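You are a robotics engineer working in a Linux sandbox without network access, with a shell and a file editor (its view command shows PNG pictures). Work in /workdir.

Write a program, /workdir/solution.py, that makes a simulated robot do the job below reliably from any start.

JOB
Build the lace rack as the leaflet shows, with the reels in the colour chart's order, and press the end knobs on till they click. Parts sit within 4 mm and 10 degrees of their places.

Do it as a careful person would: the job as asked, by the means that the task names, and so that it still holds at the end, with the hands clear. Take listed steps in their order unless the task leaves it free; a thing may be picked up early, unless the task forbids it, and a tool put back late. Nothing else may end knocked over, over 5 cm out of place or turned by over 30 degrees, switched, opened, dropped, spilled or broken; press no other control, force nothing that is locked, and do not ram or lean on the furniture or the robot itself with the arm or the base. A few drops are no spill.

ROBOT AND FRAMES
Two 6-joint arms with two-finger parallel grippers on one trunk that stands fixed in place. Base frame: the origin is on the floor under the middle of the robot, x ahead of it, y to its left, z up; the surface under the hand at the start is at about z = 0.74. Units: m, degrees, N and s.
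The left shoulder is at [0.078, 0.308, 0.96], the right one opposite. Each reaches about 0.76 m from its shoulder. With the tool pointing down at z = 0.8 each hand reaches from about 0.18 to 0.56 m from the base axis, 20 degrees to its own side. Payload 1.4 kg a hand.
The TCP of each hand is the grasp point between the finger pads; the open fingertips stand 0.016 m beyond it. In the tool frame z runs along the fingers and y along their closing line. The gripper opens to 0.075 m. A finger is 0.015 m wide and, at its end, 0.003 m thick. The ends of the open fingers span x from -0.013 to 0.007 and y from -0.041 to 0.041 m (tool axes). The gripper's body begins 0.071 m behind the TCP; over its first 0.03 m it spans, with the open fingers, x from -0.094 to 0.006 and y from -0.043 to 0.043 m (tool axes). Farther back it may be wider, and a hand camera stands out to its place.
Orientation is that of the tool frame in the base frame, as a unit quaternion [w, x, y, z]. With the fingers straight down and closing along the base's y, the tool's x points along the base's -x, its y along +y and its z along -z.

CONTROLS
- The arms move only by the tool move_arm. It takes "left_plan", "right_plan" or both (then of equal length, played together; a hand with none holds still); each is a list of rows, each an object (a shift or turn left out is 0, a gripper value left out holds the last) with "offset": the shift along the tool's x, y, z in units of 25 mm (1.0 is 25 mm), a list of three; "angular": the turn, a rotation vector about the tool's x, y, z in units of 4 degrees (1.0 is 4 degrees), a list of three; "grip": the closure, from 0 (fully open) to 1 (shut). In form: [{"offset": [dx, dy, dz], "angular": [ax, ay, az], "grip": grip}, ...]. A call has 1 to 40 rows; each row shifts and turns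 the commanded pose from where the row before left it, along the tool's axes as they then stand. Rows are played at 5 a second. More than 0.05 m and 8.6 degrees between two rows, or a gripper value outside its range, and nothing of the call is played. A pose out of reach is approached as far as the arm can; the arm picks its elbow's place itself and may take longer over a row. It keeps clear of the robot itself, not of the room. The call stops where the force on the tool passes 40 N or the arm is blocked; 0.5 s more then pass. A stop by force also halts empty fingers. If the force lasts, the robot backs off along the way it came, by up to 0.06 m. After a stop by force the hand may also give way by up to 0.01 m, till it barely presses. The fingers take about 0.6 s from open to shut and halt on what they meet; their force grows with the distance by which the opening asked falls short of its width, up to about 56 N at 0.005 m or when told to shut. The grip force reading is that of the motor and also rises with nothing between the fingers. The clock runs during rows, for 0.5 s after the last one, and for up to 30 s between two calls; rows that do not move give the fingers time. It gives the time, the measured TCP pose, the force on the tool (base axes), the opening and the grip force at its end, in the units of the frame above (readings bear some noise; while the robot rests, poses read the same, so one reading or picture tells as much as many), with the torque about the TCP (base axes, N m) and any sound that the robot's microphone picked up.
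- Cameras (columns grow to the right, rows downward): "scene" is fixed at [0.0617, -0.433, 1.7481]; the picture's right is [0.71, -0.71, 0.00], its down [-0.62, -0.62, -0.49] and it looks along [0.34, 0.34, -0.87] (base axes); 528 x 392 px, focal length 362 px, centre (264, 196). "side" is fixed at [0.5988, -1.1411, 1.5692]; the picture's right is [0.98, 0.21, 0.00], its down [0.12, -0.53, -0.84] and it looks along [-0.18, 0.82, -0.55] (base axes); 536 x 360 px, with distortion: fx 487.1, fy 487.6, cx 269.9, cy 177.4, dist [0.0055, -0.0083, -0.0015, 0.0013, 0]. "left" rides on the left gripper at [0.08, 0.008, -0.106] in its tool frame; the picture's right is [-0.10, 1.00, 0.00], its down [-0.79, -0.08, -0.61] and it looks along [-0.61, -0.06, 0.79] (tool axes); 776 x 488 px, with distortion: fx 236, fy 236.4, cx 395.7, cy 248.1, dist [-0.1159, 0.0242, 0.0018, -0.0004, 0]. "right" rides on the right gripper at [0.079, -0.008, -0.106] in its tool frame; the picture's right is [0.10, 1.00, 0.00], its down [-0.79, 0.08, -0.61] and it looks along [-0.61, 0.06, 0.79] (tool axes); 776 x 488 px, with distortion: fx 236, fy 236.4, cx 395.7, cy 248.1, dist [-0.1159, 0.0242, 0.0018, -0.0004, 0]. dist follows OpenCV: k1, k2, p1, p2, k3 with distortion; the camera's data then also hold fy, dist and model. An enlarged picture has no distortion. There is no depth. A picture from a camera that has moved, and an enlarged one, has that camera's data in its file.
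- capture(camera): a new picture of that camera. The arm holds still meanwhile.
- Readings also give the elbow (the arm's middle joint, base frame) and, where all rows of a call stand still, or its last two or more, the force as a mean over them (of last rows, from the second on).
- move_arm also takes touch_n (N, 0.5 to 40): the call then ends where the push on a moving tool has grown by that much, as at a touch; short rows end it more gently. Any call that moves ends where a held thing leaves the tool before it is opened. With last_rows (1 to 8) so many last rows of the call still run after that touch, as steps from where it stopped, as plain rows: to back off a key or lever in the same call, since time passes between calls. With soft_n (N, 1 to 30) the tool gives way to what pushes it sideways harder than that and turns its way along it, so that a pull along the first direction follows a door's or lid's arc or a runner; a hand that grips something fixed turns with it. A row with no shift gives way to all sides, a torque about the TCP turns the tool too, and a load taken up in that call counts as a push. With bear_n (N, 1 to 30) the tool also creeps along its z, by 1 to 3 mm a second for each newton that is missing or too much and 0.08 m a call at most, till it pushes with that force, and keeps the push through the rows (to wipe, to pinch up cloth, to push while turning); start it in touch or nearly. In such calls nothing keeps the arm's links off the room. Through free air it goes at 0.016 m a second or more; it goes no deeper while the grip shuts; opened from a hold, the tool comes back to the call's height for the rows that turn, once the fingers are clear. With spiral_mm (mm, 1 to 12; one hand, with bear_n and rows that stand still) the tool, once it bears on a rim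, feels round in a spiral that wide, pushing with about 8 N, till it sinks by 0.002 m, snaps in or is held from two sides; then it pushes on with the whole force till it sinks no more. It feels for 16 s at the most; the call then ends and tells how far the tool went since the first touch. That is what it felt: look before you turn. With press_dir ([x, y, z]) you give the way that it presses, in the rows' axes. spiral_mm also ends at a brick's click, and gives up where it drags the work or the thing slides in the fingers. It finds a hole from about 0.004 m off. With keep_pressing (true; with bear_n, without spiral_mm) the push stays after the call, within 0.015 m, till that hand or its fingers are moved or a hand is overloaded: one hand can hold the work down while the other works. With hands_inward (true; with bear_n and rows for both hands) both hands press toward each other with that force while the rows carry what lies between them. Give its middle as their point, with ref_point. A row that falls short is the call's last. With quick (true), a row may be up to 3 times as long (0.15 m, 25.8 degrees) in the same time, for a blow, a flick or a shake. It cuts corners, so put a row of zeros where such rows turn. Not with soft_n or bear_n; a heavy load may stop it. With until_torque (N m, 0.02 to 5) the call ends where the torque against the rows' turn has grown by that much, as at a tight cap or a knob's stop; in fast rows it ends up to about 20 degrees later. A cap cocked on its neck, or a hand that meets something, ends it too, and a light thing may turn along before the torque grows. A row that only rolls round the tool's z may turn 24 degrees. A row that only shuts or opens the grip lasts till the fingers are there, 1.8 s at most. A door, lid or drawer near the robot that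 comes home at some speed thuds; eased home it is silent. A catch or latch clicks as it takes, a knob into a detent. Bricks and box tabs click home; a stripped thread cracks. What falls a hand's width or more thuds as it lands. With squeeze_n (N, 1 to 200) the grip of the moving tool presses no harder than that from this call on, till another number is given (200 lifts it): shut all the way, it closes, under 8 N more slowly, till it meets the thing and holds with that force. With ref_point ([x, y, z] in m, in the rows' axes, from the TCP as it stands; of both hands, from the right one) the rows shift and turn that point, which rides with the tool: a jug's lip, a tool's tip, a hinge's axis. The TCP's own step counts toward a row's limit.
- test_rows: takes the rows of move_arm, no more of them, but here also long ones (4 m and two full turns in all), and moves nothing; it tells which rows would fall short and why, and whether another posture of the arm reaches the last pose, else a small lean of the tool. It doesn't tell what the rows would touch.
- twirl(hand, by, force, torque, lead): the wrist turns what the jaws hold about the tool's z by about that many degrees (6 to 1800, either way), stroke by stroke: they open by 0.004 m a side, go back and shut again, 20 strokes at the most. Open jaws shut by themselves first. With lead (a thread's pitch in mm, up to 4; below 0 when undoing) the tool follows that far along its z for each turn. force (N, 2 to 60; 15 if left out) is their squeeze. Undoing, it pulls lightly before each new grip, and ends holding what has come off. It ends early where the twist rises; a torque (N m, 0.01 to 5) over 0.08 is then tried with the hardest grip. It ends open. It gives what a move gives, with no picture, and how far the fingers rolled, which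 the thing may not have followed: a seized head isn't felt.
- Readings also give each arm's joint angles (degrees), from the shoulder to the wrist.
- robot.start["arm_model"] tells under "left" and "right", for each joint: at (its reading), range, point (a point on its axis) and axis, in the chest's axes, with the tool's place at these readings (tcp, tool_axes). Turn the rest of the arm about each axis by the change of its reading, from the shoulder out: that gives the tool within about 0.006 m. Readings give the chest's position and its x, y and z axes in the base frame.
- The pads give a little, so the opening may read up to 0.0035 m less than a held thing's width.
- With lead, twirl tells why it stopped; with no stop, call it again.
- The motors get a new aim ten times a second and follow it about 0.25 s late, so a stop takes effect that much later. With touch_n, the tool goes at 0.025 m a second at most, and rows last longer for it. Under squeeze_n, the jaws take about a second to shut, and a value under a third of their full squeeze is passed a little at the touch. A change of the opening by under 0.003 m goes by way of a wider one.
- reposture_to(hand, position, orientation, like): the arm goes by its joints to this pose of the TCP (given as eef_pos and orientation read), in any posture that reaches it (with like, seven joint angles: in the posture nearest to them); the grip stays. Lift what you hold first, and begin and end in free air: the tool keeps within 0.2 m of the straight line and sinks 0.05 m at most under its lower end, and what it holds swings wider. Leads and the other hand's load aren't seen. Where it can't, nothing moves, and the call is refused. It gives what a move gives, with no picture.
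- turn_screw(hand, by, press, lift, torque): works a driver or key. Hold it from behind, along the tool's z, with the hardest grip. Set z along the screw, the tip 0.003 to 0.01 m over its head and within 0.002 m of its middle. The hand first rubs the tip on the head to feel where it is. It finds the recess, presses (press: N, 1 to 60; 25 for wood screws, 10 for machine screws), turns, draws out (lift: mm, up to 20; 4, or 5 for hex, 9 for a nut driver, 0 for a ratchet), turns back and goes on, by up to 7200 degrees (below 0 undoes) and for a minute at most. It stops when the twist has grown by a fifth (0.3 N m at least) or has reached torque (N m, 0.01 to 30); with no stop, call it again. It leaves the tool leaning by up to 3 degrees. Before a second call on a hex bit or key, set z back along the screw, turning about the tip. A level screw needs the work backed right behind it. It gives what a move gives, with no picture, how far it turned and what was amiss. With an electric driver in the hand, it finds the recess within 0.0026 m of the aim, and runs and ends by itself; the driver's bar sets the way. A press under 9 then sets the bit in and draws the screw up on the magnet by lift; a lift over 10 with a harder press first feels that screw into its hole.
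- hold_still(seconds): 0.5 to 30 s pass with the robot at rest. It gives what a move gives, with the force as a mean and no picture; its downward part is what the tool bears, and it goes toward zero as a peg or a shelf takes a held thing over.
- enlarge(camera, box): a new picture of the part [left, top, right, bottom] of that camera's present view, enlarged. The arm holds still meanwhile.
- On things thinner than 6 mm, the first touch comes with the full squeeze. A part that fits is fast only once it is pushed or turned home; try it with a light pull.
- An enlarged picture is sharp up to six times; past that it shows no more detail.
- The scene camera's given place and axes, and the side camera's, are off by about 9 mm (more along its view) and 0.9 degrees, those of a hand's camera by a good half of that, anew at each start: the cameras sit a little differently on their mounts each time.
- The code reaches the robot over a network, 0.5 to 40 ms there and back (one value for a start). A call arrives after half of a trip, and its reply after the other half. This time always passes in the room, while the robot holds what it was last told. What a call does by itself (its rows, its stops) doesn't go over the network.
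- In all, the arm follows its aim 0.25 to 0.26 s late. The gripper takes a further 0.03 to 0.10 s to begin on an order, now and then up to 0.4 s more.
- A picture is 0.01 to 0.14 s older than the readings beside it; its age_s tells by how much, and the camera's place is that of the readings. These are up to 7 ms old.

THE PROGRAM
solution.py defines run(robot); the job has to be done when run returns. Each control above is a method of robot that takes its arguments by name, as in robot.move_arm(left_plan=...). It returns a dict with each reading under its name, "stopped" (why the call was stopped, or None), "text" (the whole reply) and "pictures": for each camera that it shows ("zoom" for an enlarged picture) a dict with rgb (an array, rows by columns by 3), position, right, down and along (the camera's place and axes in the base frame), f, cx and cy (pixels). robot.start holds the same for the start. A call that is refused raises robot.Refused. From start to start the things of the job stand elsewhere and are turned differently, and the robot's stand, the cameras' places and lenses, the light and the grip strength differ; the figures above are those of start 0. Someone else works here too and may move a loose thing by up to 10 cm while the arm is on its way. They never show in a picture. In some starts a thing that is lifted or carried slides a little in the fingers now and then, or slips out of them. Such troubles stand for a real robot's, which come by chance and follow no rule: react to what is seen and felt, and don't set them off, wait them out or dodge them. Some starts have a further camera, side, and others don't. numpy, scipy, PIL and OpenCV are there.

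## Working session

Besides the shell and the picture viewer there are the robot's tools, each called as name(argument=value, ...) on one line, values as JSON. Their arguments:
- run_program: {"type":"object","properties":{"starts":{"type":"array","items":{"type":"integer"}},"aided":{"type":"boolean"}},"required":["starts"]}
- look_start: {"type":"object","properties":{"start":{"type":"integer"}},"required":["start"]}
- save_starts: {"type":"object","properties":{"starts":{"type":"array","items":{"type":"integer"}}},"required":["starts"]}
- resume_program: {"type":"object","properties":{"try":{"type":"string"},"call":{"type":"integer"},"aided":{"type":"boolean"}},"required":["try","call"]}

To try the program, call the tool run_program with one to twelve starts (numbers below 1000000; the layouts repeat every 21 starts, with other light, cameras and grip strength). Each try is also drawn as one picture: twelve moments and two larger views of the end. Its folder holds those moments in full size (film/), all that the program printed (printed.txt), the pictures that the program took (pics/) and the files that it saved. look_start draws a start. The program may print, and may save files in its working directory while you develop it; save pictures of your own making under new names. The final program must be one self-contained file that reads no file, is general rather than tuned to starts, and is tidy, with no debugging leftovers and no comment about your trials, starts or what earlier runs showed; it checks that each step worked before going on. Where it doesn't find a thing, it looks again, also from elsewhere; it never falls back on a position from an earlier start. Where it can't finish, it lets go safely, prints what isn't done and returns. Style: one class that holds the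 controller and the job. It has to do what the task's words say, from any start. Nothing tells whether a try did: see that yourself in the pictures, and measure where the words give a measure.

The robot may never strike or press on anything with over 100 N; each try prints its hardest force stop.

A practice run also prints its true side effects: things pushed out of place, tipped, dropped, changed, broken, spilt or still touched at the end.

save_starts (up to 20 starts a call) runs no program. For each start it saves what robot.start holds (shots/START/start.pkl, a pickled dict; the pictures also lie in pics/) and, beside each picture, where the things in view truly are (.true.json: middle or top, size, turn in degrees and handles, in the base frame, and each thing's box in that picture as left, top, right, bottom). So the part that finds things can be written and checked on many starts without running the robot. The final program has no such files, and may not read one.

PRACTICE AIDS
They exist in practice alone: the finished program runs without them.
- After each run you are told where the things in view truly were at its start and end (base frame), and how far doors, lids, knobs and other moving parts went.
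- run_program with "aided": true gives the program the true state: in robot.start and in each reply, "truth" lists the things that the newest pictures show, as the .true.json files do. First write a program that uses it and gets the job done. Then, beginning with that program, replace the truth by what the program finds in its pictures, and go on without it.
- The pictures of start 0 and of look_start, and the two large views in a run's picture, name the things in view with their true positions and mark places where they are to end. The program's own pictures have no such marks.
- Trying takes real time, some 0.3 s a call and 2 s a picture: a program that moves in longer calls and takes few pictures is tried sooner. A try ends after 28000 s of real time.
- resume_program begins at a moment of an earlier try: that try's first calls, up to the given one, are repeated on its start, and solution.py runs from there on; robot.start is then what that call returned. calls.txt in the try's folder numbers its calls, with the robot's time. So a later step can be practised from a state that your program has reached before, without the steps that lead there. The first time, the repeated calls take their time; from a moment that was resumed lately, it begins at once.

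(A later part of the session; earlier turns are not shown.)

```bash
cd /workdir/dev; cat src/20_belief.py; cat src/30_motion.py
```

```text
class LaceRack:
    """The controller and the job."""

    # Each arm's share of the filter, with how far off it may be at first.
    ERRORS = {'joints': np.array([1.2, 1.2, 1.2, 3, 3, 3]) * DEG, 'sag': np.array([0, 0.02, 0.03, 0.06, 0.06, 0]),
              'stand': np.full(3, 3 * MM), 'tool': spread((2, 2, 2), 0.5), 'wobble': spread(1.2, 0.3),
              'camera': spread((4, 4, 7), 0.5)}

    def __init__(self, robot):
        self.robot, self.rng = robot, np.random.default_rng(0)
        self.slots, sizes = {}, []
        shares = [((hand, kind), size) for hand in SIDE for kind, size in self.ERRORS.items()]
        for key, size in shares + [(name, np.zeros(6)) for name in SHAPES]:
            self.slots[key] = slice(len(sizes), len(sizes) + len(size))
            sizes += list(size)
        self.state, self.cover = np.zeros(len(sizes)), np.diag(np.square(sizes))
        self.parent, self.local, self.known, self.fallen, self.arms = {}, {}, set(), {}, {}
        for hand in SIDE:
            tool, picture = self.read_tool(robot.start, hand), robot.start['pictures'][hand]
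            self.arms[hand] = SimpleNamespace(
                joints=inverse(hand, tool), command=tool, width=OPEN, held=None, sense=np.zeros(6),
                lead=np.array([-LAG, LAG]), push=np.zeros(6), mount=inv(tool) @ self.read_camera(picture),
                lens=self.make_view(hand, picture), table=None, shut=False, origin=None, way_out=None, blocked=[])
        self.steadied, self.heard, self.edge, self.planned, self.hints = None, '', None, TABLE_TOP[:0], []
        self.put('deck', None, np.eye(4), spread((10, 1, 1.5), (0.2, 0.01, 1)), pose((0.16, 0, 0.82)))

    # ------------------------------------------------------------ what is where

    @staticmethod
    def read_tool(reply, hand):
        w, *axis = unit(np.array(reply[hand + '_orientation'], float))
        return pose(reply[hand + '_eef_pos'], np.eye(3) + 2 * w * skew(axis) + 2 * skew(axis) @ skew(axis))

    @staticmethod
    def read_camera(picture):
        left, _, right = np.linalg.svd(np.array([picture['right'], picture['down'], picture['along']]).T)
        return pose(picture['position'], left @ right)

    def error(self, hand, kind):
        return self.state[self.slots[hand, kind]]

    def chain(self, name):
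        """The true pose of a hand, of (hand, 'camera') or of a part, and how it moves with the filter's state."""
        if name is None:
            return np.eye(4), np.zeros((6, len(self.state)))
        if name in SIDE:
            joints = self.arms[name].joints
            lever = self.levers(name, joints)
            flange, motion = forward(name, joints + self.error(name, 'joints') + lever * self.error(name, 'sag'))
            rates = np.zeros((6, len(self.state)))
            rates[:, self.slots[name, 'joints']], rates[:, self.slots[name, 'sag']] = motion, motion * lever
            rates[:3, self.slots[name, 'stand']] = flange[:3, :3].T
            rates[:, self.slots[name, 'tool']] = rates[:, self.slots[name, 'wobble']] = np.eye(6)
            tool = nudge(self.error(name, 'tool') + self.error(name, 'wobble'))
            return pose(self.error(name, 'stand')) @ flange @ tool, rates
        parent, local = (self.parent[name], self.local[name]) if name in SHAPES else (name[0], self.arms[name[0]].mount)
        frame, rates = self.chain(parent)
        local = local @ nudge(self.state[self.slots[name]])
        rates = seen_from(local) @ rates
        rates[:, self.slots[name]] = np.eye(6)
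        return frame @ local, rates

    @staticmethod
    def levers(hand, joints):
        tool, motion = forward(hand, joints)
        return tool[2, :3] @ motion[:3]

    def where(self, name, seen_by=None):
        return inv(self.chain(seen_by)[0]) @ self.chain(name)[0]

    def joints_for(self, hand, tool):
        """The joint readings at which the tool truly has this pose."""
        offset = nudge(self.error(hand, 'tool') + self.error(hand, 'wobble'))
        flange = pose(-self.error(hand, 'stand')) @ tool @ inv(offset)
        joints = inverse(hand, flange) - self.error(hand, 'joints')
        return joints - self.levers(hand, joints) * self.error(hand, 'sag')

    def tool_at(self, hand, joints):
        """The true pose of the tool at these joint readings."""
        true = joints + self.error(hand, 'joints') + self.levers(hand, joints) * self.error(hand, 'sag')
        return (pose(self.error(hand, 'stand')) @ forward(hand, true)[0]
                @ nudge(self.error(hand, 'tool') + self.error(hand, 'wobble')))

    def put(self, name, parent, local, doubt, axes=None):
        """Starts a part's estimate afresh: on the table (parent None), in a hand or on another part."""
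        slot = self.slots[name]
        self.parent[name], self.local[name] = parent, local
        self.state[slot] = self.cover[slot] = self.cover[:, slot] = 0
        self.known.add(name)
        self.loosen(name, doubt, axes)

    def lose(self, name):
        """Notes that a part is not where it was thought to be, and gives up the step."""
        self.known.discard(name)
        raise Trouble('the %s is not where it was' % name)

    def attach(self, name, parent, nominal=None, kept=np.ones(6)):
        """Hands a part over to a new parent. In all but the kept motions it takes the nominal pose there."""
        placed, rates = self.relative(name, parent)
        local = placed if nominal is None else nudge(kept * gap(np.eye(4), placed @ inv(nominal))) @ nominal
        change, slot = np.eye(len(self.state)), self.slots[name]
        change[slot] = seen_from(local) * kept @ seen_from(inv(placed)) @ rates
        self.parent[name], self.local[name], self.state[slot] = parent, local, 0
        self.cover = change @ self.cover @ change.T

    def loosen(self, key, doubt, axes=None):
        """Adds doubt to an estimate, in its own axes or in those given."""
        root = np.diag(doubt) if axes is None else seen_from(inv(axes) @ self.where(key)) * doubt
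        self.cover[self.slots[key], self.slots[key]] += root @ root.T

    def take_joints(self, hand, joints):
        """Notes a new reading. The play in the joints forgets itself as the arm moves."""
        arm, slot = self.arms[hand], self.slots[hand, 'wobble']
        kept = np.exp(-np.maximum(np.abs(joints - arm.joints) - 0.15 * DEG, 0).sum() / (25 * DEG))
        self.state[slot] *= kept
        self.cover[slot] *= kept
        self.cover[:, slot] *= kept
        self.loosen((hand, 'wobble'), self.ERRORS['wobble'] * np.sqrt(1 - kept ** 2))
        arm.joints = joints

    def solids(self, leave_out=()):
        """The solids of all known parts but those left out, in the base frame."""
        found = [moved(SHAPES[name].solids, self.where(name)) for name in sorted(self.known - set(leave_out))]
        return np.vstack(found + [self.planned])

    def obstacles(self, leave_out=()):
        return np.vstack([self.solids(leave_out), TABLE_TOP])

    @contextmanager
    def foreseeing(self, way):
        """Counts the finished rack among the obstacles, at the end of the base's way if one is given."""
        self.planned = TABLE_TOP[:0] if way is None else moved(FINISHED_RACK, on_table(way[-1]))
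        yield
        self.planned = TABLE_TOP[:0]

    def outline(self, names):
        """Points on the skin of those of these parts that are known."""
        return np.vstack([apply(self.where(name), SHAPES[name].skin) for name in names if name in self.known]
                         + [np.zeros((0, 3))])

    def hand_solids(self, hand):
        return moved(finger_shape(self.arms[hand].width).solids, self.where(hand))

    # ------------------------------------------------------------ measuring

    @staticmethod
    def make_view(hand, picture):
        return SimpleNamespace(hand=hand, rgb=picture['rgb'], fx=picture['f'], fy=picture.get('fy', picture['f']),
                               cx=picture['cx'], cy=picture['cy'], dist=picture.get('dist', np.zeros(5)), blurred={})

    def window(self, hand, points, border=12):
        """The part of a hand's view that shows these points, or None where that is most of it."""
        lens = self.arms[hand].lens
        pixels = project(lens, apply(inv(self.where((hand, 'camera'))), points))
        pixels, size = pixels[pixels[:, 0] > 0], np.array(lens.rgb.shape[1::-1])
        part = max(((np.ptp(pixels, axis=0) + 2 * border) / size).max(), 1 / 5) if len(pixels) else 1
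        if part > 0.6:
            return None
        corner = np.clip((pixels.min(0) + pixels.max(0) - part * size) / 2, 0, (1 - part) * size)
        return [int(v) for v in np.r_[corner, corner + part * size]]

    def picture(self, hand, window=None):
        """A picture from a hand's camera, enlarged if a window is given."""
        arm = self.arms[hand]
        if window:
            picture = self.robot.enlarge(camera=hand, box=window)['pictures']['zoom']
        else:
            picture = self.robot.capture(camera=hand)['pictures'][hand]
        self.take_joints(hand, inverse(hand, self.read_camera(picture) @ inv(arm.mount)))
        view = self.make_view(hand, picture)
        view.joints, view.width = arm.joints, arm.width
        return view

    def in_front(self, view, leave_out=()):
        """All that may hide a part, in the camera's axes."""
        hands = [self.hand_solids(hand) - [0, 0, 0, 1.5 * MM] for hand in SIDE]
        parts = self.solids(leave_out) + [0, 0, 0, 0.3 * MM]
        return moved(np.vstack(hands + [parts]), inv(self.where((view.hand, 'camera'))))

    def relative(self, name, seen_by):
        """A pose in another's axes, and how it moves with the filter's state."""
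        (frame, rates), (origin, origin_rates) = self.chain(name), self.chain(seen_by)
        placed = inv(origin) @ frame
        return placed, rates - seen_from(placed) @ origin_rates

    def match(self, view, name):
        """Fits a part's edges, or the hand's own fingers, to a picture without changing the estimate."""
        own = name in SIDE
        placed, rates = self.relative(name, (view.hand, 'camera'))
        noise = np.diag(spread(0.25, 0.12) ** 2)
        fit = fit_edges(view, finger_shape(self.arms[name].width) if own else SHAPES[name], placed,
                        rates @ self.cover @ rates.T + noise, None if own else self.in_front(view, [name]), self.rng)
        if fit:
            fit.name, fit.camera, fit.noise = name, (view.hand, 'camera'), noise
        return fit

    def accept(self, fit):
        """Updates the filter with a fit."""
        before = self.state.copy()
        for _ in range(3):
            placed, rates = self.relative(fit.name, fit.camera)
            shared = self.cover @ rates.T
            gain = shared @ inv(np.eye(6) + fit.information @ (rates @ shared + fit.noise))
            miss = gap(placed, fit.pose) + rates @ (self.state - before)
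            self.state = before + gain @ (fit.information @ miss + fit.pull)
        self.cover = self.cover - gain @ fit.information @ shared.T
        self.cover = (self.cover + self.cover.T) / 2

    def allow_shift(self, name):
        """Adds the doubt by which a part may have slid in the fingers, or shifted where it lies."""
        parent = self.parent[name]
        if parent in SIDE:
            self.loosen(name, spread((4, 0.5, 4), (2, 9, 2)), self.where(parent))
        elif parent == 'base':
            self.loosen(name, spread((2, 2, 0.5), (0.3, 2.5, 0.7)))
        elif parent == 'upright':
            self.loosen(name, spread((4, 0.5, 1), (0.1, 2, 1)), self.where(parent) @ pose(HOLES[RODS.index(name)]))
        elif parent in RODS:
            self.loosen(name, spread((4, 1.5, 1.5), 3))
        else:
            self.loosen(name, spread((6, 6, 3), (0.5, 0.5, 3)), pose(self.where(name)[:3, 3]))

    def measure(self, view, name, least=0.45):
        """Measures a part in a picture, and tells whether it is there. A held or ill-fitting one may have shifted."""
        fit = self.match(view, name)
        if not fit:
            return False
        support, parent = fit.support * (fit.surprise < 4), self.parent.get(name)
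        # Seen along the fingers, the tip of a held rod is easily mistaken for an edge behind it.
        if name in SHAPES and (support < 0.55 or parent in SIDE) and not (name in RODS and parent == view.hand):
            cover, rays = self.cover.copy(), unit(apply(self.where(name, fit.camera), SHAPES[name].skin))
            self.allow_shift(name)
            wider = self.match(view, name) or fit
            aside = norm(np.cross(rays, apply(wider.pose, SHAPES[name].skin)), axis=1).max()
            if wider.support > max(least + 0.05, support + 0.14) and (aside > 1.5 * MM or support < least):
                self.note('  SHIFTED', name, parent)
                fit = wider
            else:
                self.cover = cover
        good = fit.support >= least and fit.surprise < 6
        if good:
            self.accept(fit)
        return good

    def close_up(self, hand, names, border=12):
        points = np.vstack([apply(self.where(name), SHAPES[name].edges[:, :3]) for name in names])
        return self.picture(hand, self.window(hand, points, border))

    def check_hold(self, hand):
        """Looks closely at a held part, which may have slid in the fingers."""
        name = self.arms[hand].held
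        for border in (18, 35, 60):
            if self.measure(self.close_up(hand, [name], border), name):
                return
            self.note('  UNSEEN IN HAND', name)
            self.loosen(name, spread((7, 0.5, 7), (2, 14, 2)), self.where(hand))
        raise Trouble('the %s does not sit well in the fingers' % name)

    def look(self, hand, names, points=None):
        """Takes a picture, enlarged on the points or else on the parts, and returns the parts that it confirms."""
        view = self.close_up(hand, names) if points is None else self.picture(hand, self.window(hand, points))
        return [name for name in names if self.measure(view, name)]

    # ------------------------------------------------------------ moving

    def send(self, **plans):
        """Plays rows for one hand or both, and returns the reply."""
        count = max(len(rows) for rows in plans.values())
        for first in range(0, count, 40):
            reply = self.robot.move_arm(**{hand + '_plan': (rows + [{}] * count)[first:min(first + 40, count)]
                                           for hand, rows in plans.items()})
            self.heard += ' '.join(line for line in reply['text'].splitlines() if 'heard' in line)
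            short = 'out of reach' in reply['text']
            for hand in SIDE if reply['stopped'] else plans:
                arm, tool = self.arms[hand], self.read_tool(reply, hand)
                self.take_joints(hand, inverse(hand, tool))
                arm.width = min(reply[hand + '_grip_width'], OPEN)
                if (reply['stopped'] or short) and hand in plans:
                    self.note('RESYNC', hand, arm.joints / DEG, (inverse(hand, arm.command) - arm.joints) / DEG)
                    off = np.abs(inverse(hand, arm.command) - arm.joints).max()
                    arm.command, arm.sense, arm.push = tool, np.zeros(6), np.zeros(6)
                    if reply['stopped']:
                        self.avoid(hand)
                    else:
                        self.restart(hand, reply)
                        if off > 4 * DEG and count > 1:
                            raise Trouble('the %s hand falls short of its aim' % hand)
                if arm.held and arm.width < 2 * MM:
                    raise Trouble('the %s has slipped from the fingers' % arm.held)
            if reply['stopped']:
                raise Trouble('the arm stopped: %s' % reply['stopped'])
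        return reply

    def avoid(self, hand):
        """Notes that a hand has run into something, so that it comes otherwise next time."""
        self.arms[hand].blocked.append(self.where(hand))
        self.arms[hand].lead = np.array([-LAG, LAG])

    def restart(self, hand, reply):
        """Makes the pose that was read the commanded one, after the robot has not followed its rows."""
        try:
            self.robot.reposture_to(hand=hand, position=reply[hand + '_eef_pos'],
                                    orientation=reply[hand + '_orientation'], like=reply[hand + '_joint angles'])
        except self.robot.Refused as refusal:
            print('the command of the %s hand is not set anew: %s' % (hand, refusal))

    def rows_along(self, hand, path, push):
        """The rows that lead the joints along a path, allowing for their friction and the load.

        The tool's push on what it touches changes evenly to the given force, which a torque may follow.
        """
        arm = self.arms[hand]
        anchor, rows, push = arm.joints, [], np.r_[push, np.zeros(6)][:6]
        weight = SHAPES[arm.held].weight if arm.held else 0
        middle = apply(self.where(arm.held, hand), SHAPES[arm.held].middle) if arm.held else np.zeros(3)
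        for i, joints in enumerate(path):
            moving = np.abs(joints - anchor) > 0.08 * DEG
            arm.sense, anchor = np.where(moving, np.sign(joints - anchor), arm.sense), np.where(moving, joints, anchor)
            tool, motion = forward(hand, joints)
            force, torque = (arm.push + (push - arm.push) * (i + 1) / len(path)).reshape(2, 3) @ tool[:3, :3]
            load = weight * tool[2, :3]
            lead = arm.lead.mean(0) + arm.sense * (arm.lead[1] - arm.lead[0]) / 2
            aim = joints + lead + motion.T @ np.r_[force + load, torque + np.cross(middle, load)] / STIFFNESS
            rows += self.rows_to(hand, forward(hand, np.clip(aim, LOWEST - 3 * DEG, HIGHEST + 3 * DEG))[0])
        arm.push = push
        return rows

    def play(self, hand, path, push=None):
        """Follows a path of the joints. With no push given it lies in free air, where the friction is learnt."""
        arm = self.arms[hand]
        stirred = np.abs(np.array(path) - arm.joints).max(0) > 0.08 * DEG
        reply = self.send(**{hand: self.rows_along(hand, path, 0 if push is None else push)})
        if push is None:
            miss = np.clip(path[-1] - arm.joints, -1.5 * DEG, 1.5 * DEG) * stirred
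            arm.lead += miss * np.where(arm.sense == [[-1], [1]], 0.7, 0.35)
            half = np.clip((arm.lead[1] - arm.lead[0]) / 2, 0.5 * LAG, 1.4 * LAG)
            arm.lead = np.clip(arm.lead.mean(0), -3 * DEG, 3 * DEG) + np.array([-half, half])
        return reply

    def rows_to(self, hand, goal):
        arm = self.arms[hand]
        step = gap(arm.command, goal)
        count = int(max(norm(step[:3]) / 0.048, norm(step[3:]) / (8.3 * DEG))) + 1
        arm.command = goal
        return [{'offset': [float(v) for v in step[:3] @ pose(turn=step[3:] * i / count)[:3, :3] / count / 0.025],
                 'angular': [float(v) for v in step[3:] / count / (4 * DEG)]} for i in range(count)]

    def line(self, hand, goal, pace=15 * MM, push=None):
        """Moves the tool straight to a pose, by about pace a row."""
        start = self.where(hand)
        step = gap(start, goal)
        count = int(max(norm(step[:3]), 0.2 * norm(step[3:])) / pace) + 2
        path = [self.joints_for(hand, start @ nudge(step * part)) for part in eased(count)]
        return self.play(hand, np.clip(path, LOWEST - 2 * DEG, HIGHEST + 2 * DEG), push)

    def settle(self, hand, goal, within=1.5 * MM):
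        """Corrects until the tool is at its goal, but does not press on what holds it back."""
        miss = np.inf
        for _ in range(4):
            before, miss = miss, norm(gap(self.where(hand), goal)[:3])
            if miss < within:
                break
            if miss > max(0.8 * before, 6 * MM):
                self.avoid(hand)
                raise Trouble('something holds the %s hand back' % hand)
            self.play(hand, [self.joints_for(hand, goal)])

    def grip(self, hand, width):
        """Opens the fingers to a width, or shuts them with 0, and returns the width that they have then."""
        self.arms[hand].shut = not width
        self.send(**{hand: [{'grip': float(1 - min(width / OPEN, 1))}]})
        return self.arms[hand].width

    def skin(self, hand, width=None):
        """Points on the hand and on what it holds, in the tool's axes."""
        arm = self.arms[hand]
        points = finger_shape(arm.width if width is None else width).skin
        return np.vstack([points, apply(self.where(arm.held, hand), SHAPES[arm.held].skin)]) if arm.held else points

    def travel(self, hand, goal, pace=28 * MM):
        """Goes by the joints to a pose or to joint angles, arching over whatever stands in the way."""
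        arm = self.arms[hand]
        start, end = arm.joints, np.clip(goal if goal.ndim == 1 else self.joints_for(hand, goal), LOWEST, HIGHEST)
        points, solids = self.skin(hand), np.vstack([self.obstacles([arm.held]), self.hand_solids(OTHER[hand])])

        def free(joints):
            return room(hand, self.tool_at(hand, joints), points, solids)

        def way(parts, lift):
            rise = np.minimum(1, 5 * np.minimum(parts, 1 - parts))
            across = np.clip((parts - 0.08) / 0.84, 0, 1) if lift else parts
            path = start + across[:, None] * (end - start)
            path[:, 1] -= lift * DEG * np.sin(rise * np.pi / 2)
            return path

        parts = np.linspace(0, 1, 21)
        wanted = np.minimum(25 * MM, np.minimum(free(start) + 0.1 * parts, free(end) + 0.1 * (1 - parts)) - 2 * MM)
        best = -np.inf, 0
        for lift in (0, 6, 12, 18, 25, 32):
            best = max(best, (min(free(joints) - need for joints, need in zip(way(parts, lift), wanted)), -lift))
            if best[0] >= 0:
                break
        tools = [forward(hand, joints)[0] for joints in way(parts, -best[1])]
        steps = np.array([gap(a, b) for a, b in zip(tools, tools[1:])])
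        length = np.r_[0, np.cumsum(np.maximum(norm(steps[:, :3], axis=1), 0.28 * norm(steps[:, 3:], axis=1)) + 1e-6)]
        count = int(length[-1] / pace) + 3
        self.play(hand, way(np.interp(eased(count) * length[-1], length, parts), -best[1]))
        if np.abs(end - arm.joints).max() > 3 * DEG:
            self.note('ASTRAY', hand, (end - arm.joints) / DEG)
            arm.command, arm.lead = forward(hand, arm.joints)[0], np.array([-LAG, LAG])
            self.play(hand, [end])

    def park(self, hand):
        rest = np.array([25 * SIDE[hand], -8, 100, 76, 0, 25 * SIDE[hand]]) * DEG
        if np.abs(self.arms[hand].joints - rest).max() > 5 * DEG:
            self.travel(hand, rest)
```

```bash
cd /workdir/dev; sed -n 1,340p src/10_geom.py
```

```text
"""Builds the lace rack with two soft arms and their hand cameras.

One Kalman filter holds the errors of the arms and cameras and the pose of every part. Parts are found
by colour and measured by fitting their edges. Each part is measured against its place, in one picture,
just before it goes in, and is looked at again afterwards.

The rack's own axes: x runs along the rods to their tips, y toward the high step, z up.
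"""
from contextlib import contextmanager, suppress
from functools import lru_cache
from types import SimpleNamespace

import cv2
import numpy as np
from scipy.optimize import linear_sum_assignment
from scipy.sparse import coo_matrix
from scipy.sparse.csgraph import dijkstra
from scipy.spatial import ConvexHull

MM, DEG = 0.001, np.pi / 180
X, Y, Z = np.eye(3)
inv, norm = np.linalg.inv, np.linalg.norm
TABLE, SWELL = 0.74, 0.15 * MM

# The rack, as the leaflet and the colour chart show it: rods from low to high, reels from the upright out.
CHART = (('red', 'orange', 'yellow', 'green'), ('teal', 'blue', 'purple', 'pink'), ('black', 'white', 'brown', 'grey'))
REELS = [colour for row in CHART for colour in row]
RODS = ['low rod', 'middle rod', 'high rod']
KNOBS = ['first knob', 'second knob', 'third knob']
PLATE, WALL, SLOT = 12 * MM, 34 * MM, -47.7 * MM
HOLES = np.array([[0, -75, 68], [0, 0, 103], [0, 75, 138]]) * MM
CRADLES = {'reel tray': np.array([(x, y, 36) for x in (-82.5, -27.5, 27.5, 82.5) for y in (-90, 0, 90)]) * MM,
           'rod tray': np.array([(4, y, 24) for y in (-55, 0, 55)]) * MM}
BOARD_HALF, ROD_HALF, HEAD, REEL_HALF, KNOB_HALF = np.array([14, 65.5, 17, 9, 10.5]) * MM

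# Colours beside the table's: log red / green, log blue / green, log brightness.
TINTS = {'slate': (-0.07, 0.12, -1.0), 'walnut': (0.24, -0.15, -0.75), 'oak': (0.19, -0.2, -0.65),
         'brass': (0.18, -0.55, -0.4), 'red': (0.74, 0.05, -0.8), 'orange': (0.5, -0.34, -0.42),
         'yellow': (0.13, -0.83, -0.38), 'green': (-0.48, -0.22, -0.8), 'teal': (-0.67, 0.15, -0.67),
         'blue': (-0.27, 0.6, -0.75), 'purple': (0.25, 0.62, -0.74), 'pink': (0.44, 0.31, -0.3),
         'black': (-0.04, 0.06, -1.06), 'white': (-0.02, 0.09, 0.11), 'brown': (0.24, -0.13, -0.95),
         'grey': (-0.03, 0.09, -0.29)}
FINISH = {'base': ['slate', 'walnut'], 'upright': ['oak'], **dict.fromkeys(RODS, ['brass']),
          **dict.fromkeys(KNOBS, ['walnut']), **{reel: [reel] for reel in REELS},
          'reel tray': ['oak'] + REELS, 'rod tray': ['oak', 'brass']}

# The arms: each joint's axis and the link that follows it, its range, stiffness and lag from friction.
SIDE, OTHER = {'left': 1, 'right': -1}, {'left': 'right', 'right': 'left'}
AXES = (Z, Y, Y, Y, X, Z)
LINKS = np.array([[20, 0, 0], [0, 0, 264], [-60, 0, 245], [0, 0, 74], [0, 0, 166.3], [44, 0, 0]]) * MM
LOWEST, HIGHEST = np.array([[-100, -60, 24, -84, -84, -114], [100, 110, 160, 84, 84, 114]]) * DEG
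STIFFNESS = np.array([80, 80, 80, 10, 10, 10.])
LAG = np.array([0.28, 0.72, 0.5, 0.42, 0.45, 0.31]) * DEG
OPEN = 75 * MM

# Balls that cover the forearm and the wrist, in the axes of each joint's link.
BALL, BALLS = 36 * MM, {2: [(-60, 0, 110), (-60, 0, 180), (-60, 0, 245)], 3: [(0, 0, 40), (-35, 0, 70), (-70, 0, 70)],
                        4: [(0, 0, 0), (0, 0, 35)]}

# Places of the base (x, y, yaw) at which the left hand reaches all rods' heads and the right hand their tips.
STATIONS = np.array([[370, 70, -97], [390, 40, -98], [410, 10, -104], [410, -10, -105]]) * [MM, MM, DEG]


class Trouble(Exception):
    """A step did not work."""


# ---------------------------------------------------------------- poses and kinematics

def unit(v):
    return v / np.maximum(norm(v, axis=-1, keepdims=True), 1e-12)


def pose(place=(0, 0, 0), turn=(0, 0, 0)):
    """The 4 x 4 pose with this place and this rotation vector or matrix."""
    turn = np.asarray(turn, float)
    out = np.eye(4)
    out[:3, :3] = turn if turn.ndim == 2 else cv2.Rodrigues(turn)[0]
    out[:3, 3] = place
    return out


def spin(axis, degrees):
    return pose(turn=axis * degrees * DEG)


def nudge(step):
    return pose(step[:3], step[3:])


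def gap(a, b):
    """The shift and turn, in a's axes, that take pose a to pose b."""
    step = inv(a) @ b
    return np.r_[step[:3, 3], cv2.Rodrigues(step[:3, :3])[0].ravel()]


def apply(frame, points):
    return points @ frame[:3, :3].T + frame[:3, 3]


def skew(v):
    return np.array([[0, -v[2], v[1]], [v[2], 0, -v[0]], [-v[1], v[0], 0]])


def seen_from(child):
    """The matrix that turns a small motion of a frame into that of a child fixed in it."""
    back = child[:3, :3].T
    out = np.zeros((6, 6))
    out[:3, :3] = out[3:, 3:] = back
    out[:3, 3:] = -back @ skew(child[:3, 3])
    return out


def heading(frame):
    """The direction of a frame's x axis on the table, in degrees."""
    return np.arctan2(frame[1, 0], frame[0, 0]) / DEG


def downward(place, yaw=0, tilt=0):
    """The tool pointing down, and by tilt toward the direction yaw, with its camera trailing."""
    return pose(place) @ spin(Z, yaw) @ spin(Y, 180 - tilt)


def spread(shift, turn):
    """Standard deviations of a pose, given in mm and degrees."""
    return np.r_[np.broadcast_to(shift, 3) * MM, np.broadcast_to(turn, 3) * DEG]


def forward(hand, joints):
    """The tool's pose, and how it moves in its own axes with each joint."""
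    turn, place = np.eye(3), np.array([0.06, 0.3 * SIDE[hand], 0.96])
    axes, pivots = np.zeros((2, 6, 3))
    for i in range(6):
        axes[i], pivots[i] = turn @ AXES[i], place
        turn = turn @ cv2.Rodrigues(AXES[i] * joints[i])[0]
        place = place + turn @ LINKS[i]
    return pose(place, turn), np.c_[np.cross(axes, place - pivots) @ turn, axes @ turn].T


def inverse(hand, tool):
    """The joint angles for a tool pose; the elbow comes out straight where the pose is too far."""
    x, y, z = apply(tool, -LINKS[4] - LINKS[5]) - [0.06, 0.3 * SIDE[hand], 0.96]
    azimuth = np.arctan2(y, x)
    turn = cv2.Rodrigues(-Z * azimuth)[0] @ tool[:3, :3]
    pitch = np.arctan2(-turn[0, 2], -turn[2, 2]) + np.pi
    out, up = np.hypot(x, y) - LINKS[0, 0] - LINKS[3, 2] * np.sin(pitch), z - LINKS[3, 2] * np.cos(pitch)
    upper, fore = norm(LINKS[1]), norm(LINKS[2])
    bend = np.arccos(np.clip((out ** 2 + up ** 2 - upper ** 2 - fore ** 2) / (2 * upper * fore), -1, 1))
    shoulder = np.arctan2(out, up) - np.arctan2(fore * np.sin(bend), upper + fore * np.cos(bend))
    elbow = bend + np.arctan2(-LINKS[2, 0], LINKS[2, 2])
    return np.array([azimuth, shoulder, elbow, pitch - shoulder - elbow,
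                     -np.arcsin(np.clip(turn[1, 2], -1, 1)), np.arctan2(turn[1, 0], turn[1, 1])])


def limbs(hand, tool):
    """The middles of the balls round an arm whose tool has this pose."""
    frame, middles = pose((0.06, 0.3 * SIDE[hand], 0.96)), []
    for i, angle in enumerate(inverse(hand, tool)[:5]):
        frame = frame @ pose(LINKS[i - 1] if i else 0, AXES[i] * angle)
        middles += [apply(frame, np.array(ball) * MM) for ball in BALLS.get(i, ())]
    return np.array(middles)


def leeway(joints):
    """The degrees left to the nearest end of a joint's range."""
    return np.minimum(joints - LOWEST, HIGHEST - joints).min() / DEG


def eased(count):
    """Fractions of a way that start and end gently."""
    return np.sin(np.arange(1, count + 1) / count * np.pi / 2) ** 2


# ---------------------------------------------------------------- shapes (sizes in mm)
# An edge sample is a row: place, tangent, the normals of its two faces, 1 if it only shows as an outline,
# and the number of its edge.
# A solid is a convex body, given by its planes.

def straight(a, b, one, other, count, outline=1):
    a, b = np.asarray(a, float), np.asarray(b, float)
    along = (np.arange(count)[:, None] + 0.5) / count
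    return np.c_[(a + along * (b - a)) * MM, np.tile(np.r_[unit(b - a), unit(one), unit(other), outline], (count, 1))]


def circle(x, radius, one, other, count=24, outline=1, at=(0, 0, 0)):
    """A ring round the x axis; the faces' normals are given as (axial, radial)."""
    angle = np.arange(count) * 2 * np.pi / count
    out = np.c_[0 * angle, np.cos(angle), np.sin(angle)]
    faces = [unit(axial * X + radial * out) for axial, radial in (one, other)]
    return np.c_[(x * X + radius * out) * MM + at, np.cross(X, out), faces[0], faces[1], np.full(count, outline)]


def flanks(start, end, radius, count, eye):
    """The two outlines of a cylinder round the x axis."""
    distance = max(np.hypot(eye[1], eye[2]) / MM, 1e-6)
    angles = np.arctan2(eye[2], eye[1]) + np.array([1, -1]) * np.arccos(min(radius / distance, 1))
    rows = []
    for angle in angles:
        out = np.array([0, np.cos(angle), np.sin(angle)])
        face = out + 0.1 * unit(eye) * np.sign(distance - 1.2 * radius)
        rows.append(straight(start * X + radius * out, end * X + radius * out, face, face, count, 0))
    return rows


def solid(points):
    planes = np.unique(ConvexHull(np.asarray(points) * MM).equations.round(5), axis=0)
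    return np.resize(planes, (18, 4))


def moved(solids, frame):
    """The solids of a body that stands at this pose."""
    return solids @ inv(frame)


def box(xs, ys, zs):
    return solid([(x, y, z) for x in xs for y in ys for z in zs])


def drum(start, end, radius):
    angles = np.arange(12) * np.pi / 6
    return solid([(x, radius * np.cos(a), radius * np.sin(a)) for x in (start, end) for a in angles])


def lattice(xs, ys, zs):
    return np.stack(np.meshgrid(xs, ys, zs, indexing='ij'), -1).reshape(-1, 3) * MM


def hoops(xs, radius, count=8):
    return np.vstack([circle(x, radius, (1, 0), (1, 0), count)[:, :3] for x in xs])


def numbered(edges, first=0):
    return np.vstack([np.c_[edge, np.full(len(edge), first + i)] for i, edge in enumerate(edges)] + [np.zeros((0, 14))])


def shape(edges, solids, skin, cylinders=(), weight=0.0, middle=(0, 0, 0), contents=()):
    """A part's model: edge samples, solids, points on its skin, cylinders, weight in N, centre of mass."""
    return SimpleNamespace(edges=numbered(edges), solids=np.array(solids), skin=skin, cylinders=cylinders,
                           weight=weight, middle=np.array(middle) * MM, filled=np.array(solids + list(contents)))


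def rim(length, width):
    """Points round a rectangle on the table, given by its half sizes."""
    return np.vstack([lattice((-length, length), np.linspace(-width, width, 15), [0]),
                      lattice(np.linspace(-length, length, 13)[1:-1], (-width, width), [0])])


def base_shape():
    slot, edges, solids = SLOT / MM, [], [box((-92.5, 92.5), (-128, 128), (0, 12))]
    for side in (1, -1):
        for out, along, half, length, count in ((side * X, Y, 92.5, 124, 24), (side * Y, X, 128, 88, 18)):
            for inset, z, one, other in ((2, 12, Z, Z + out), (0, 10, Z + out, out), (0, 2, out, out - Z),
                                         (2, 0, out - Z, -Z)):
                mid = out * (half - inset) + z * Z
                edges.append(straight(mid - length * along, mid + length * along, one, other, count))
        out, end = side * X, side * Y
        for half, z, one, other, outline, length in ((26.2, 34, out, Z, 1, 124), (26.2, 12, out, out, 0, 124),
                                                     (14.5, 32, Z - out, -out, 1, 112),
                                                     (16.5, 34, Z, Z - out, 1, 112)):
            x = slot + side * half
            edges.append(straight((x, -length, z), (x, length, z), one, other, 20, outline))
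        edges += [straight((slot - 26, side * 125, 34), (slot + 26, side * 125, 34), end, Z, 6),
                  straight((slot - 26, side * 125, 12), (slot + 26, side * 125, 12), end, end, 6, 0),
                  straight((slot - 14, side * 113.5, 32), (slot + 14, side * 113.5, 32), Z - end, -end, 4)]
        edges += [straight((slot + side * 26.2, k * 125, 12), (slot + side * 26.2, k * 125, 34), out, k * Y, 4)
                  for k in (1, -1)]
        solids += [box((slot + side * 14.5, slot + side * 26.2), (-125, 125), (0, 34)),
                   box((slot - 15, slot + 15), (side * 113.5, side * 125), (0, 34))]
    return shape(edges, solids, rim(92.5, 128))


def upright_shape():
    def corner(y, z, start):
        return [(y + 20 * np.cos(a), z + 20 * np.sin(a)) for a in np.linspace(start, start - 90, 4) * DEG]

    outline = ([(-112.5, 0)] + corner(-92.5, 78, 180) + [(-37.5, 98)] + corner(-17.5, 113, 180) + [(37.5, 133)]
               + corner(57.5, 148, 180) + corner(92.5, 148, 90) + [(112.5, 0), (-112.5, 0)])
    edges = []
    for side in (1, -1):
        for (y0, z0), (y1, z1) in zip(outline, outline[1:]):
            edges.append(straight((side * 14, y0, z0), (side * 14, y1, z1), side * X, np.array([0, z0 - z1, y1 - y0]),
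                                  int(np.hypot(y1 - y0, z1 - z0) / 7) + 1))
        edges += [circle(side * 14, 5.5, (side, 0), (side, 0), 16, 0, hole) for hole in HOLES]
    steps = ([(-112.5, 0), (-37.5, 0), (-37.5, 98)] + corner(-92.5, 78, 180),
             [(-37.5, 0), (37.5, 0), (37.5, 133)] + corner(-17.5, 113, 180),
             [(37.5, 0), (112.5, 0)] + corner(57.5, 148, 180) + corner(92.5, 148, 90))
    solids = [solid([(x, y, z) for x in (-14, 14) for y, z in step]) for step in steps]
    return shape(edges, solids, lattice((-14, 14), np.linspace(-112.5, 112.5, 12), (0, 45, 90)), (), 4.3, (0, 13, 70))


def turned(profile, count, creases=()):
    """The rings and cylinders of a turned part, from the corners (x, radius) of its profile."""
    faces = [(-1, 0)] + [(r0 - r1, x1 - x0) for (x0, r0), (x1, r1) in zip(profile, profile[1:])] + [(1, 0)]
    rings = [circle(x, r, faces[i], faces[i + 1], count, i not in creases) for i, (x, r) in enumerate(profile)]
    return rings, [(x0, x1, r0, int((x1 - x0) / 5) + 4) for (x0, r0), (x1, r1) in zip(profile, profile[1:])
                   if r0 == r1 and x1 - x0 > 3]


def rod_shape():
    edges, cylinders = turned([(-65.5, 7.9), (-63.5, 9.9), (-49.5, 9.9), (-48.5, 8.9), (-48.5, 3.9), (63.7, 3.9),
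                               (65.5, 2.5)], 20)
    return shape(edges[:4] + edges[5:], [drum(-65.5, -48.5, 10), drum(-48.5, 65.5, 4)],
                 np.vstack([hoops((-65, -49), 10), hoops(np.linspace(-40, 65, 8), 4, 4)]), cylinders, 0.9, (-26, 0, 0))


def reel_shape():
    edges, cylinders = turned([(-9, 29), (-7.8, 29), (-7.8, 27.6), (7.8, 27.6), (7.8, 29), (9, 29)], 40)
    for side in (1, -1):
        face = (side, 0)
        edges += [circle(side * 9, 13.5, face, face, 20, 0), circle(side * 9, 7, face, (0, -1), 16)]
    return shape(edges[:2] + edges[4:], [drum(-9, 9, 27)], hoops((-9, 9), 29, 12), cylinders, 0.3)


def tray_shape(length, width, rails, cradles, content, marks):
    """A board of these half sizes with rails, and with a content's solids and some of its edges in each cradle."""
    edges = [np.c_[mark[:, :3] + cradle, mark[:, 3:]] for cradle in cradles for mark in marks]
    for out, along, half, span in ((X, Y, length, width), (-X, Y, length, width), (Y, X, width, length),
                                   (-Y, X, width, length)):
        for z, other in ((6, Z), (0, -Z)):
            edges.append(straight(out * half - along * span + z * Z, out * half + along * span + z * Z, out, other,
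                                  int(span / 4)))
    return shape(edges, [box((-length, length), (-width, width), (0, 6)), *rails], rim(length, width),
                 contents=[moved(each, pose(cradle)) for cradle in cradles for each in content.solids])


def deck_shape():
    """The beam on which the robot's arms stand."""
    edges = [straight((161, -430, z), (161, 430, z), X, face, 90) for z, face in ((858, Z), (792, -Z))]
    skin = lattice([161], np.arange(-400, 401, 50), (792, 858))
    return shape(edges, [box((-200, 161), (-460, 460), (792, 858))], skin)


def knob_shape():
    edges, cylinders = turned([(-10.5, 7.5), (-6.5, 11.3), (10.5, 11.3)], 28, [0])
    edges += [circle(x, 11.3, (0, 1), (0, 1), 20, 0) for x in (-0.2, 1.4)] + [circle(10.5, 4.8, (1, 0), (1, 0), 16, 0)]
    return shape(edges, [drum(-8.5, 10.5, 11)], hoops((-10.5, 10.5), 11.3), cylinders, 0.1)


@lru_cache(maxsize=64)
def finger_shape(width):
```

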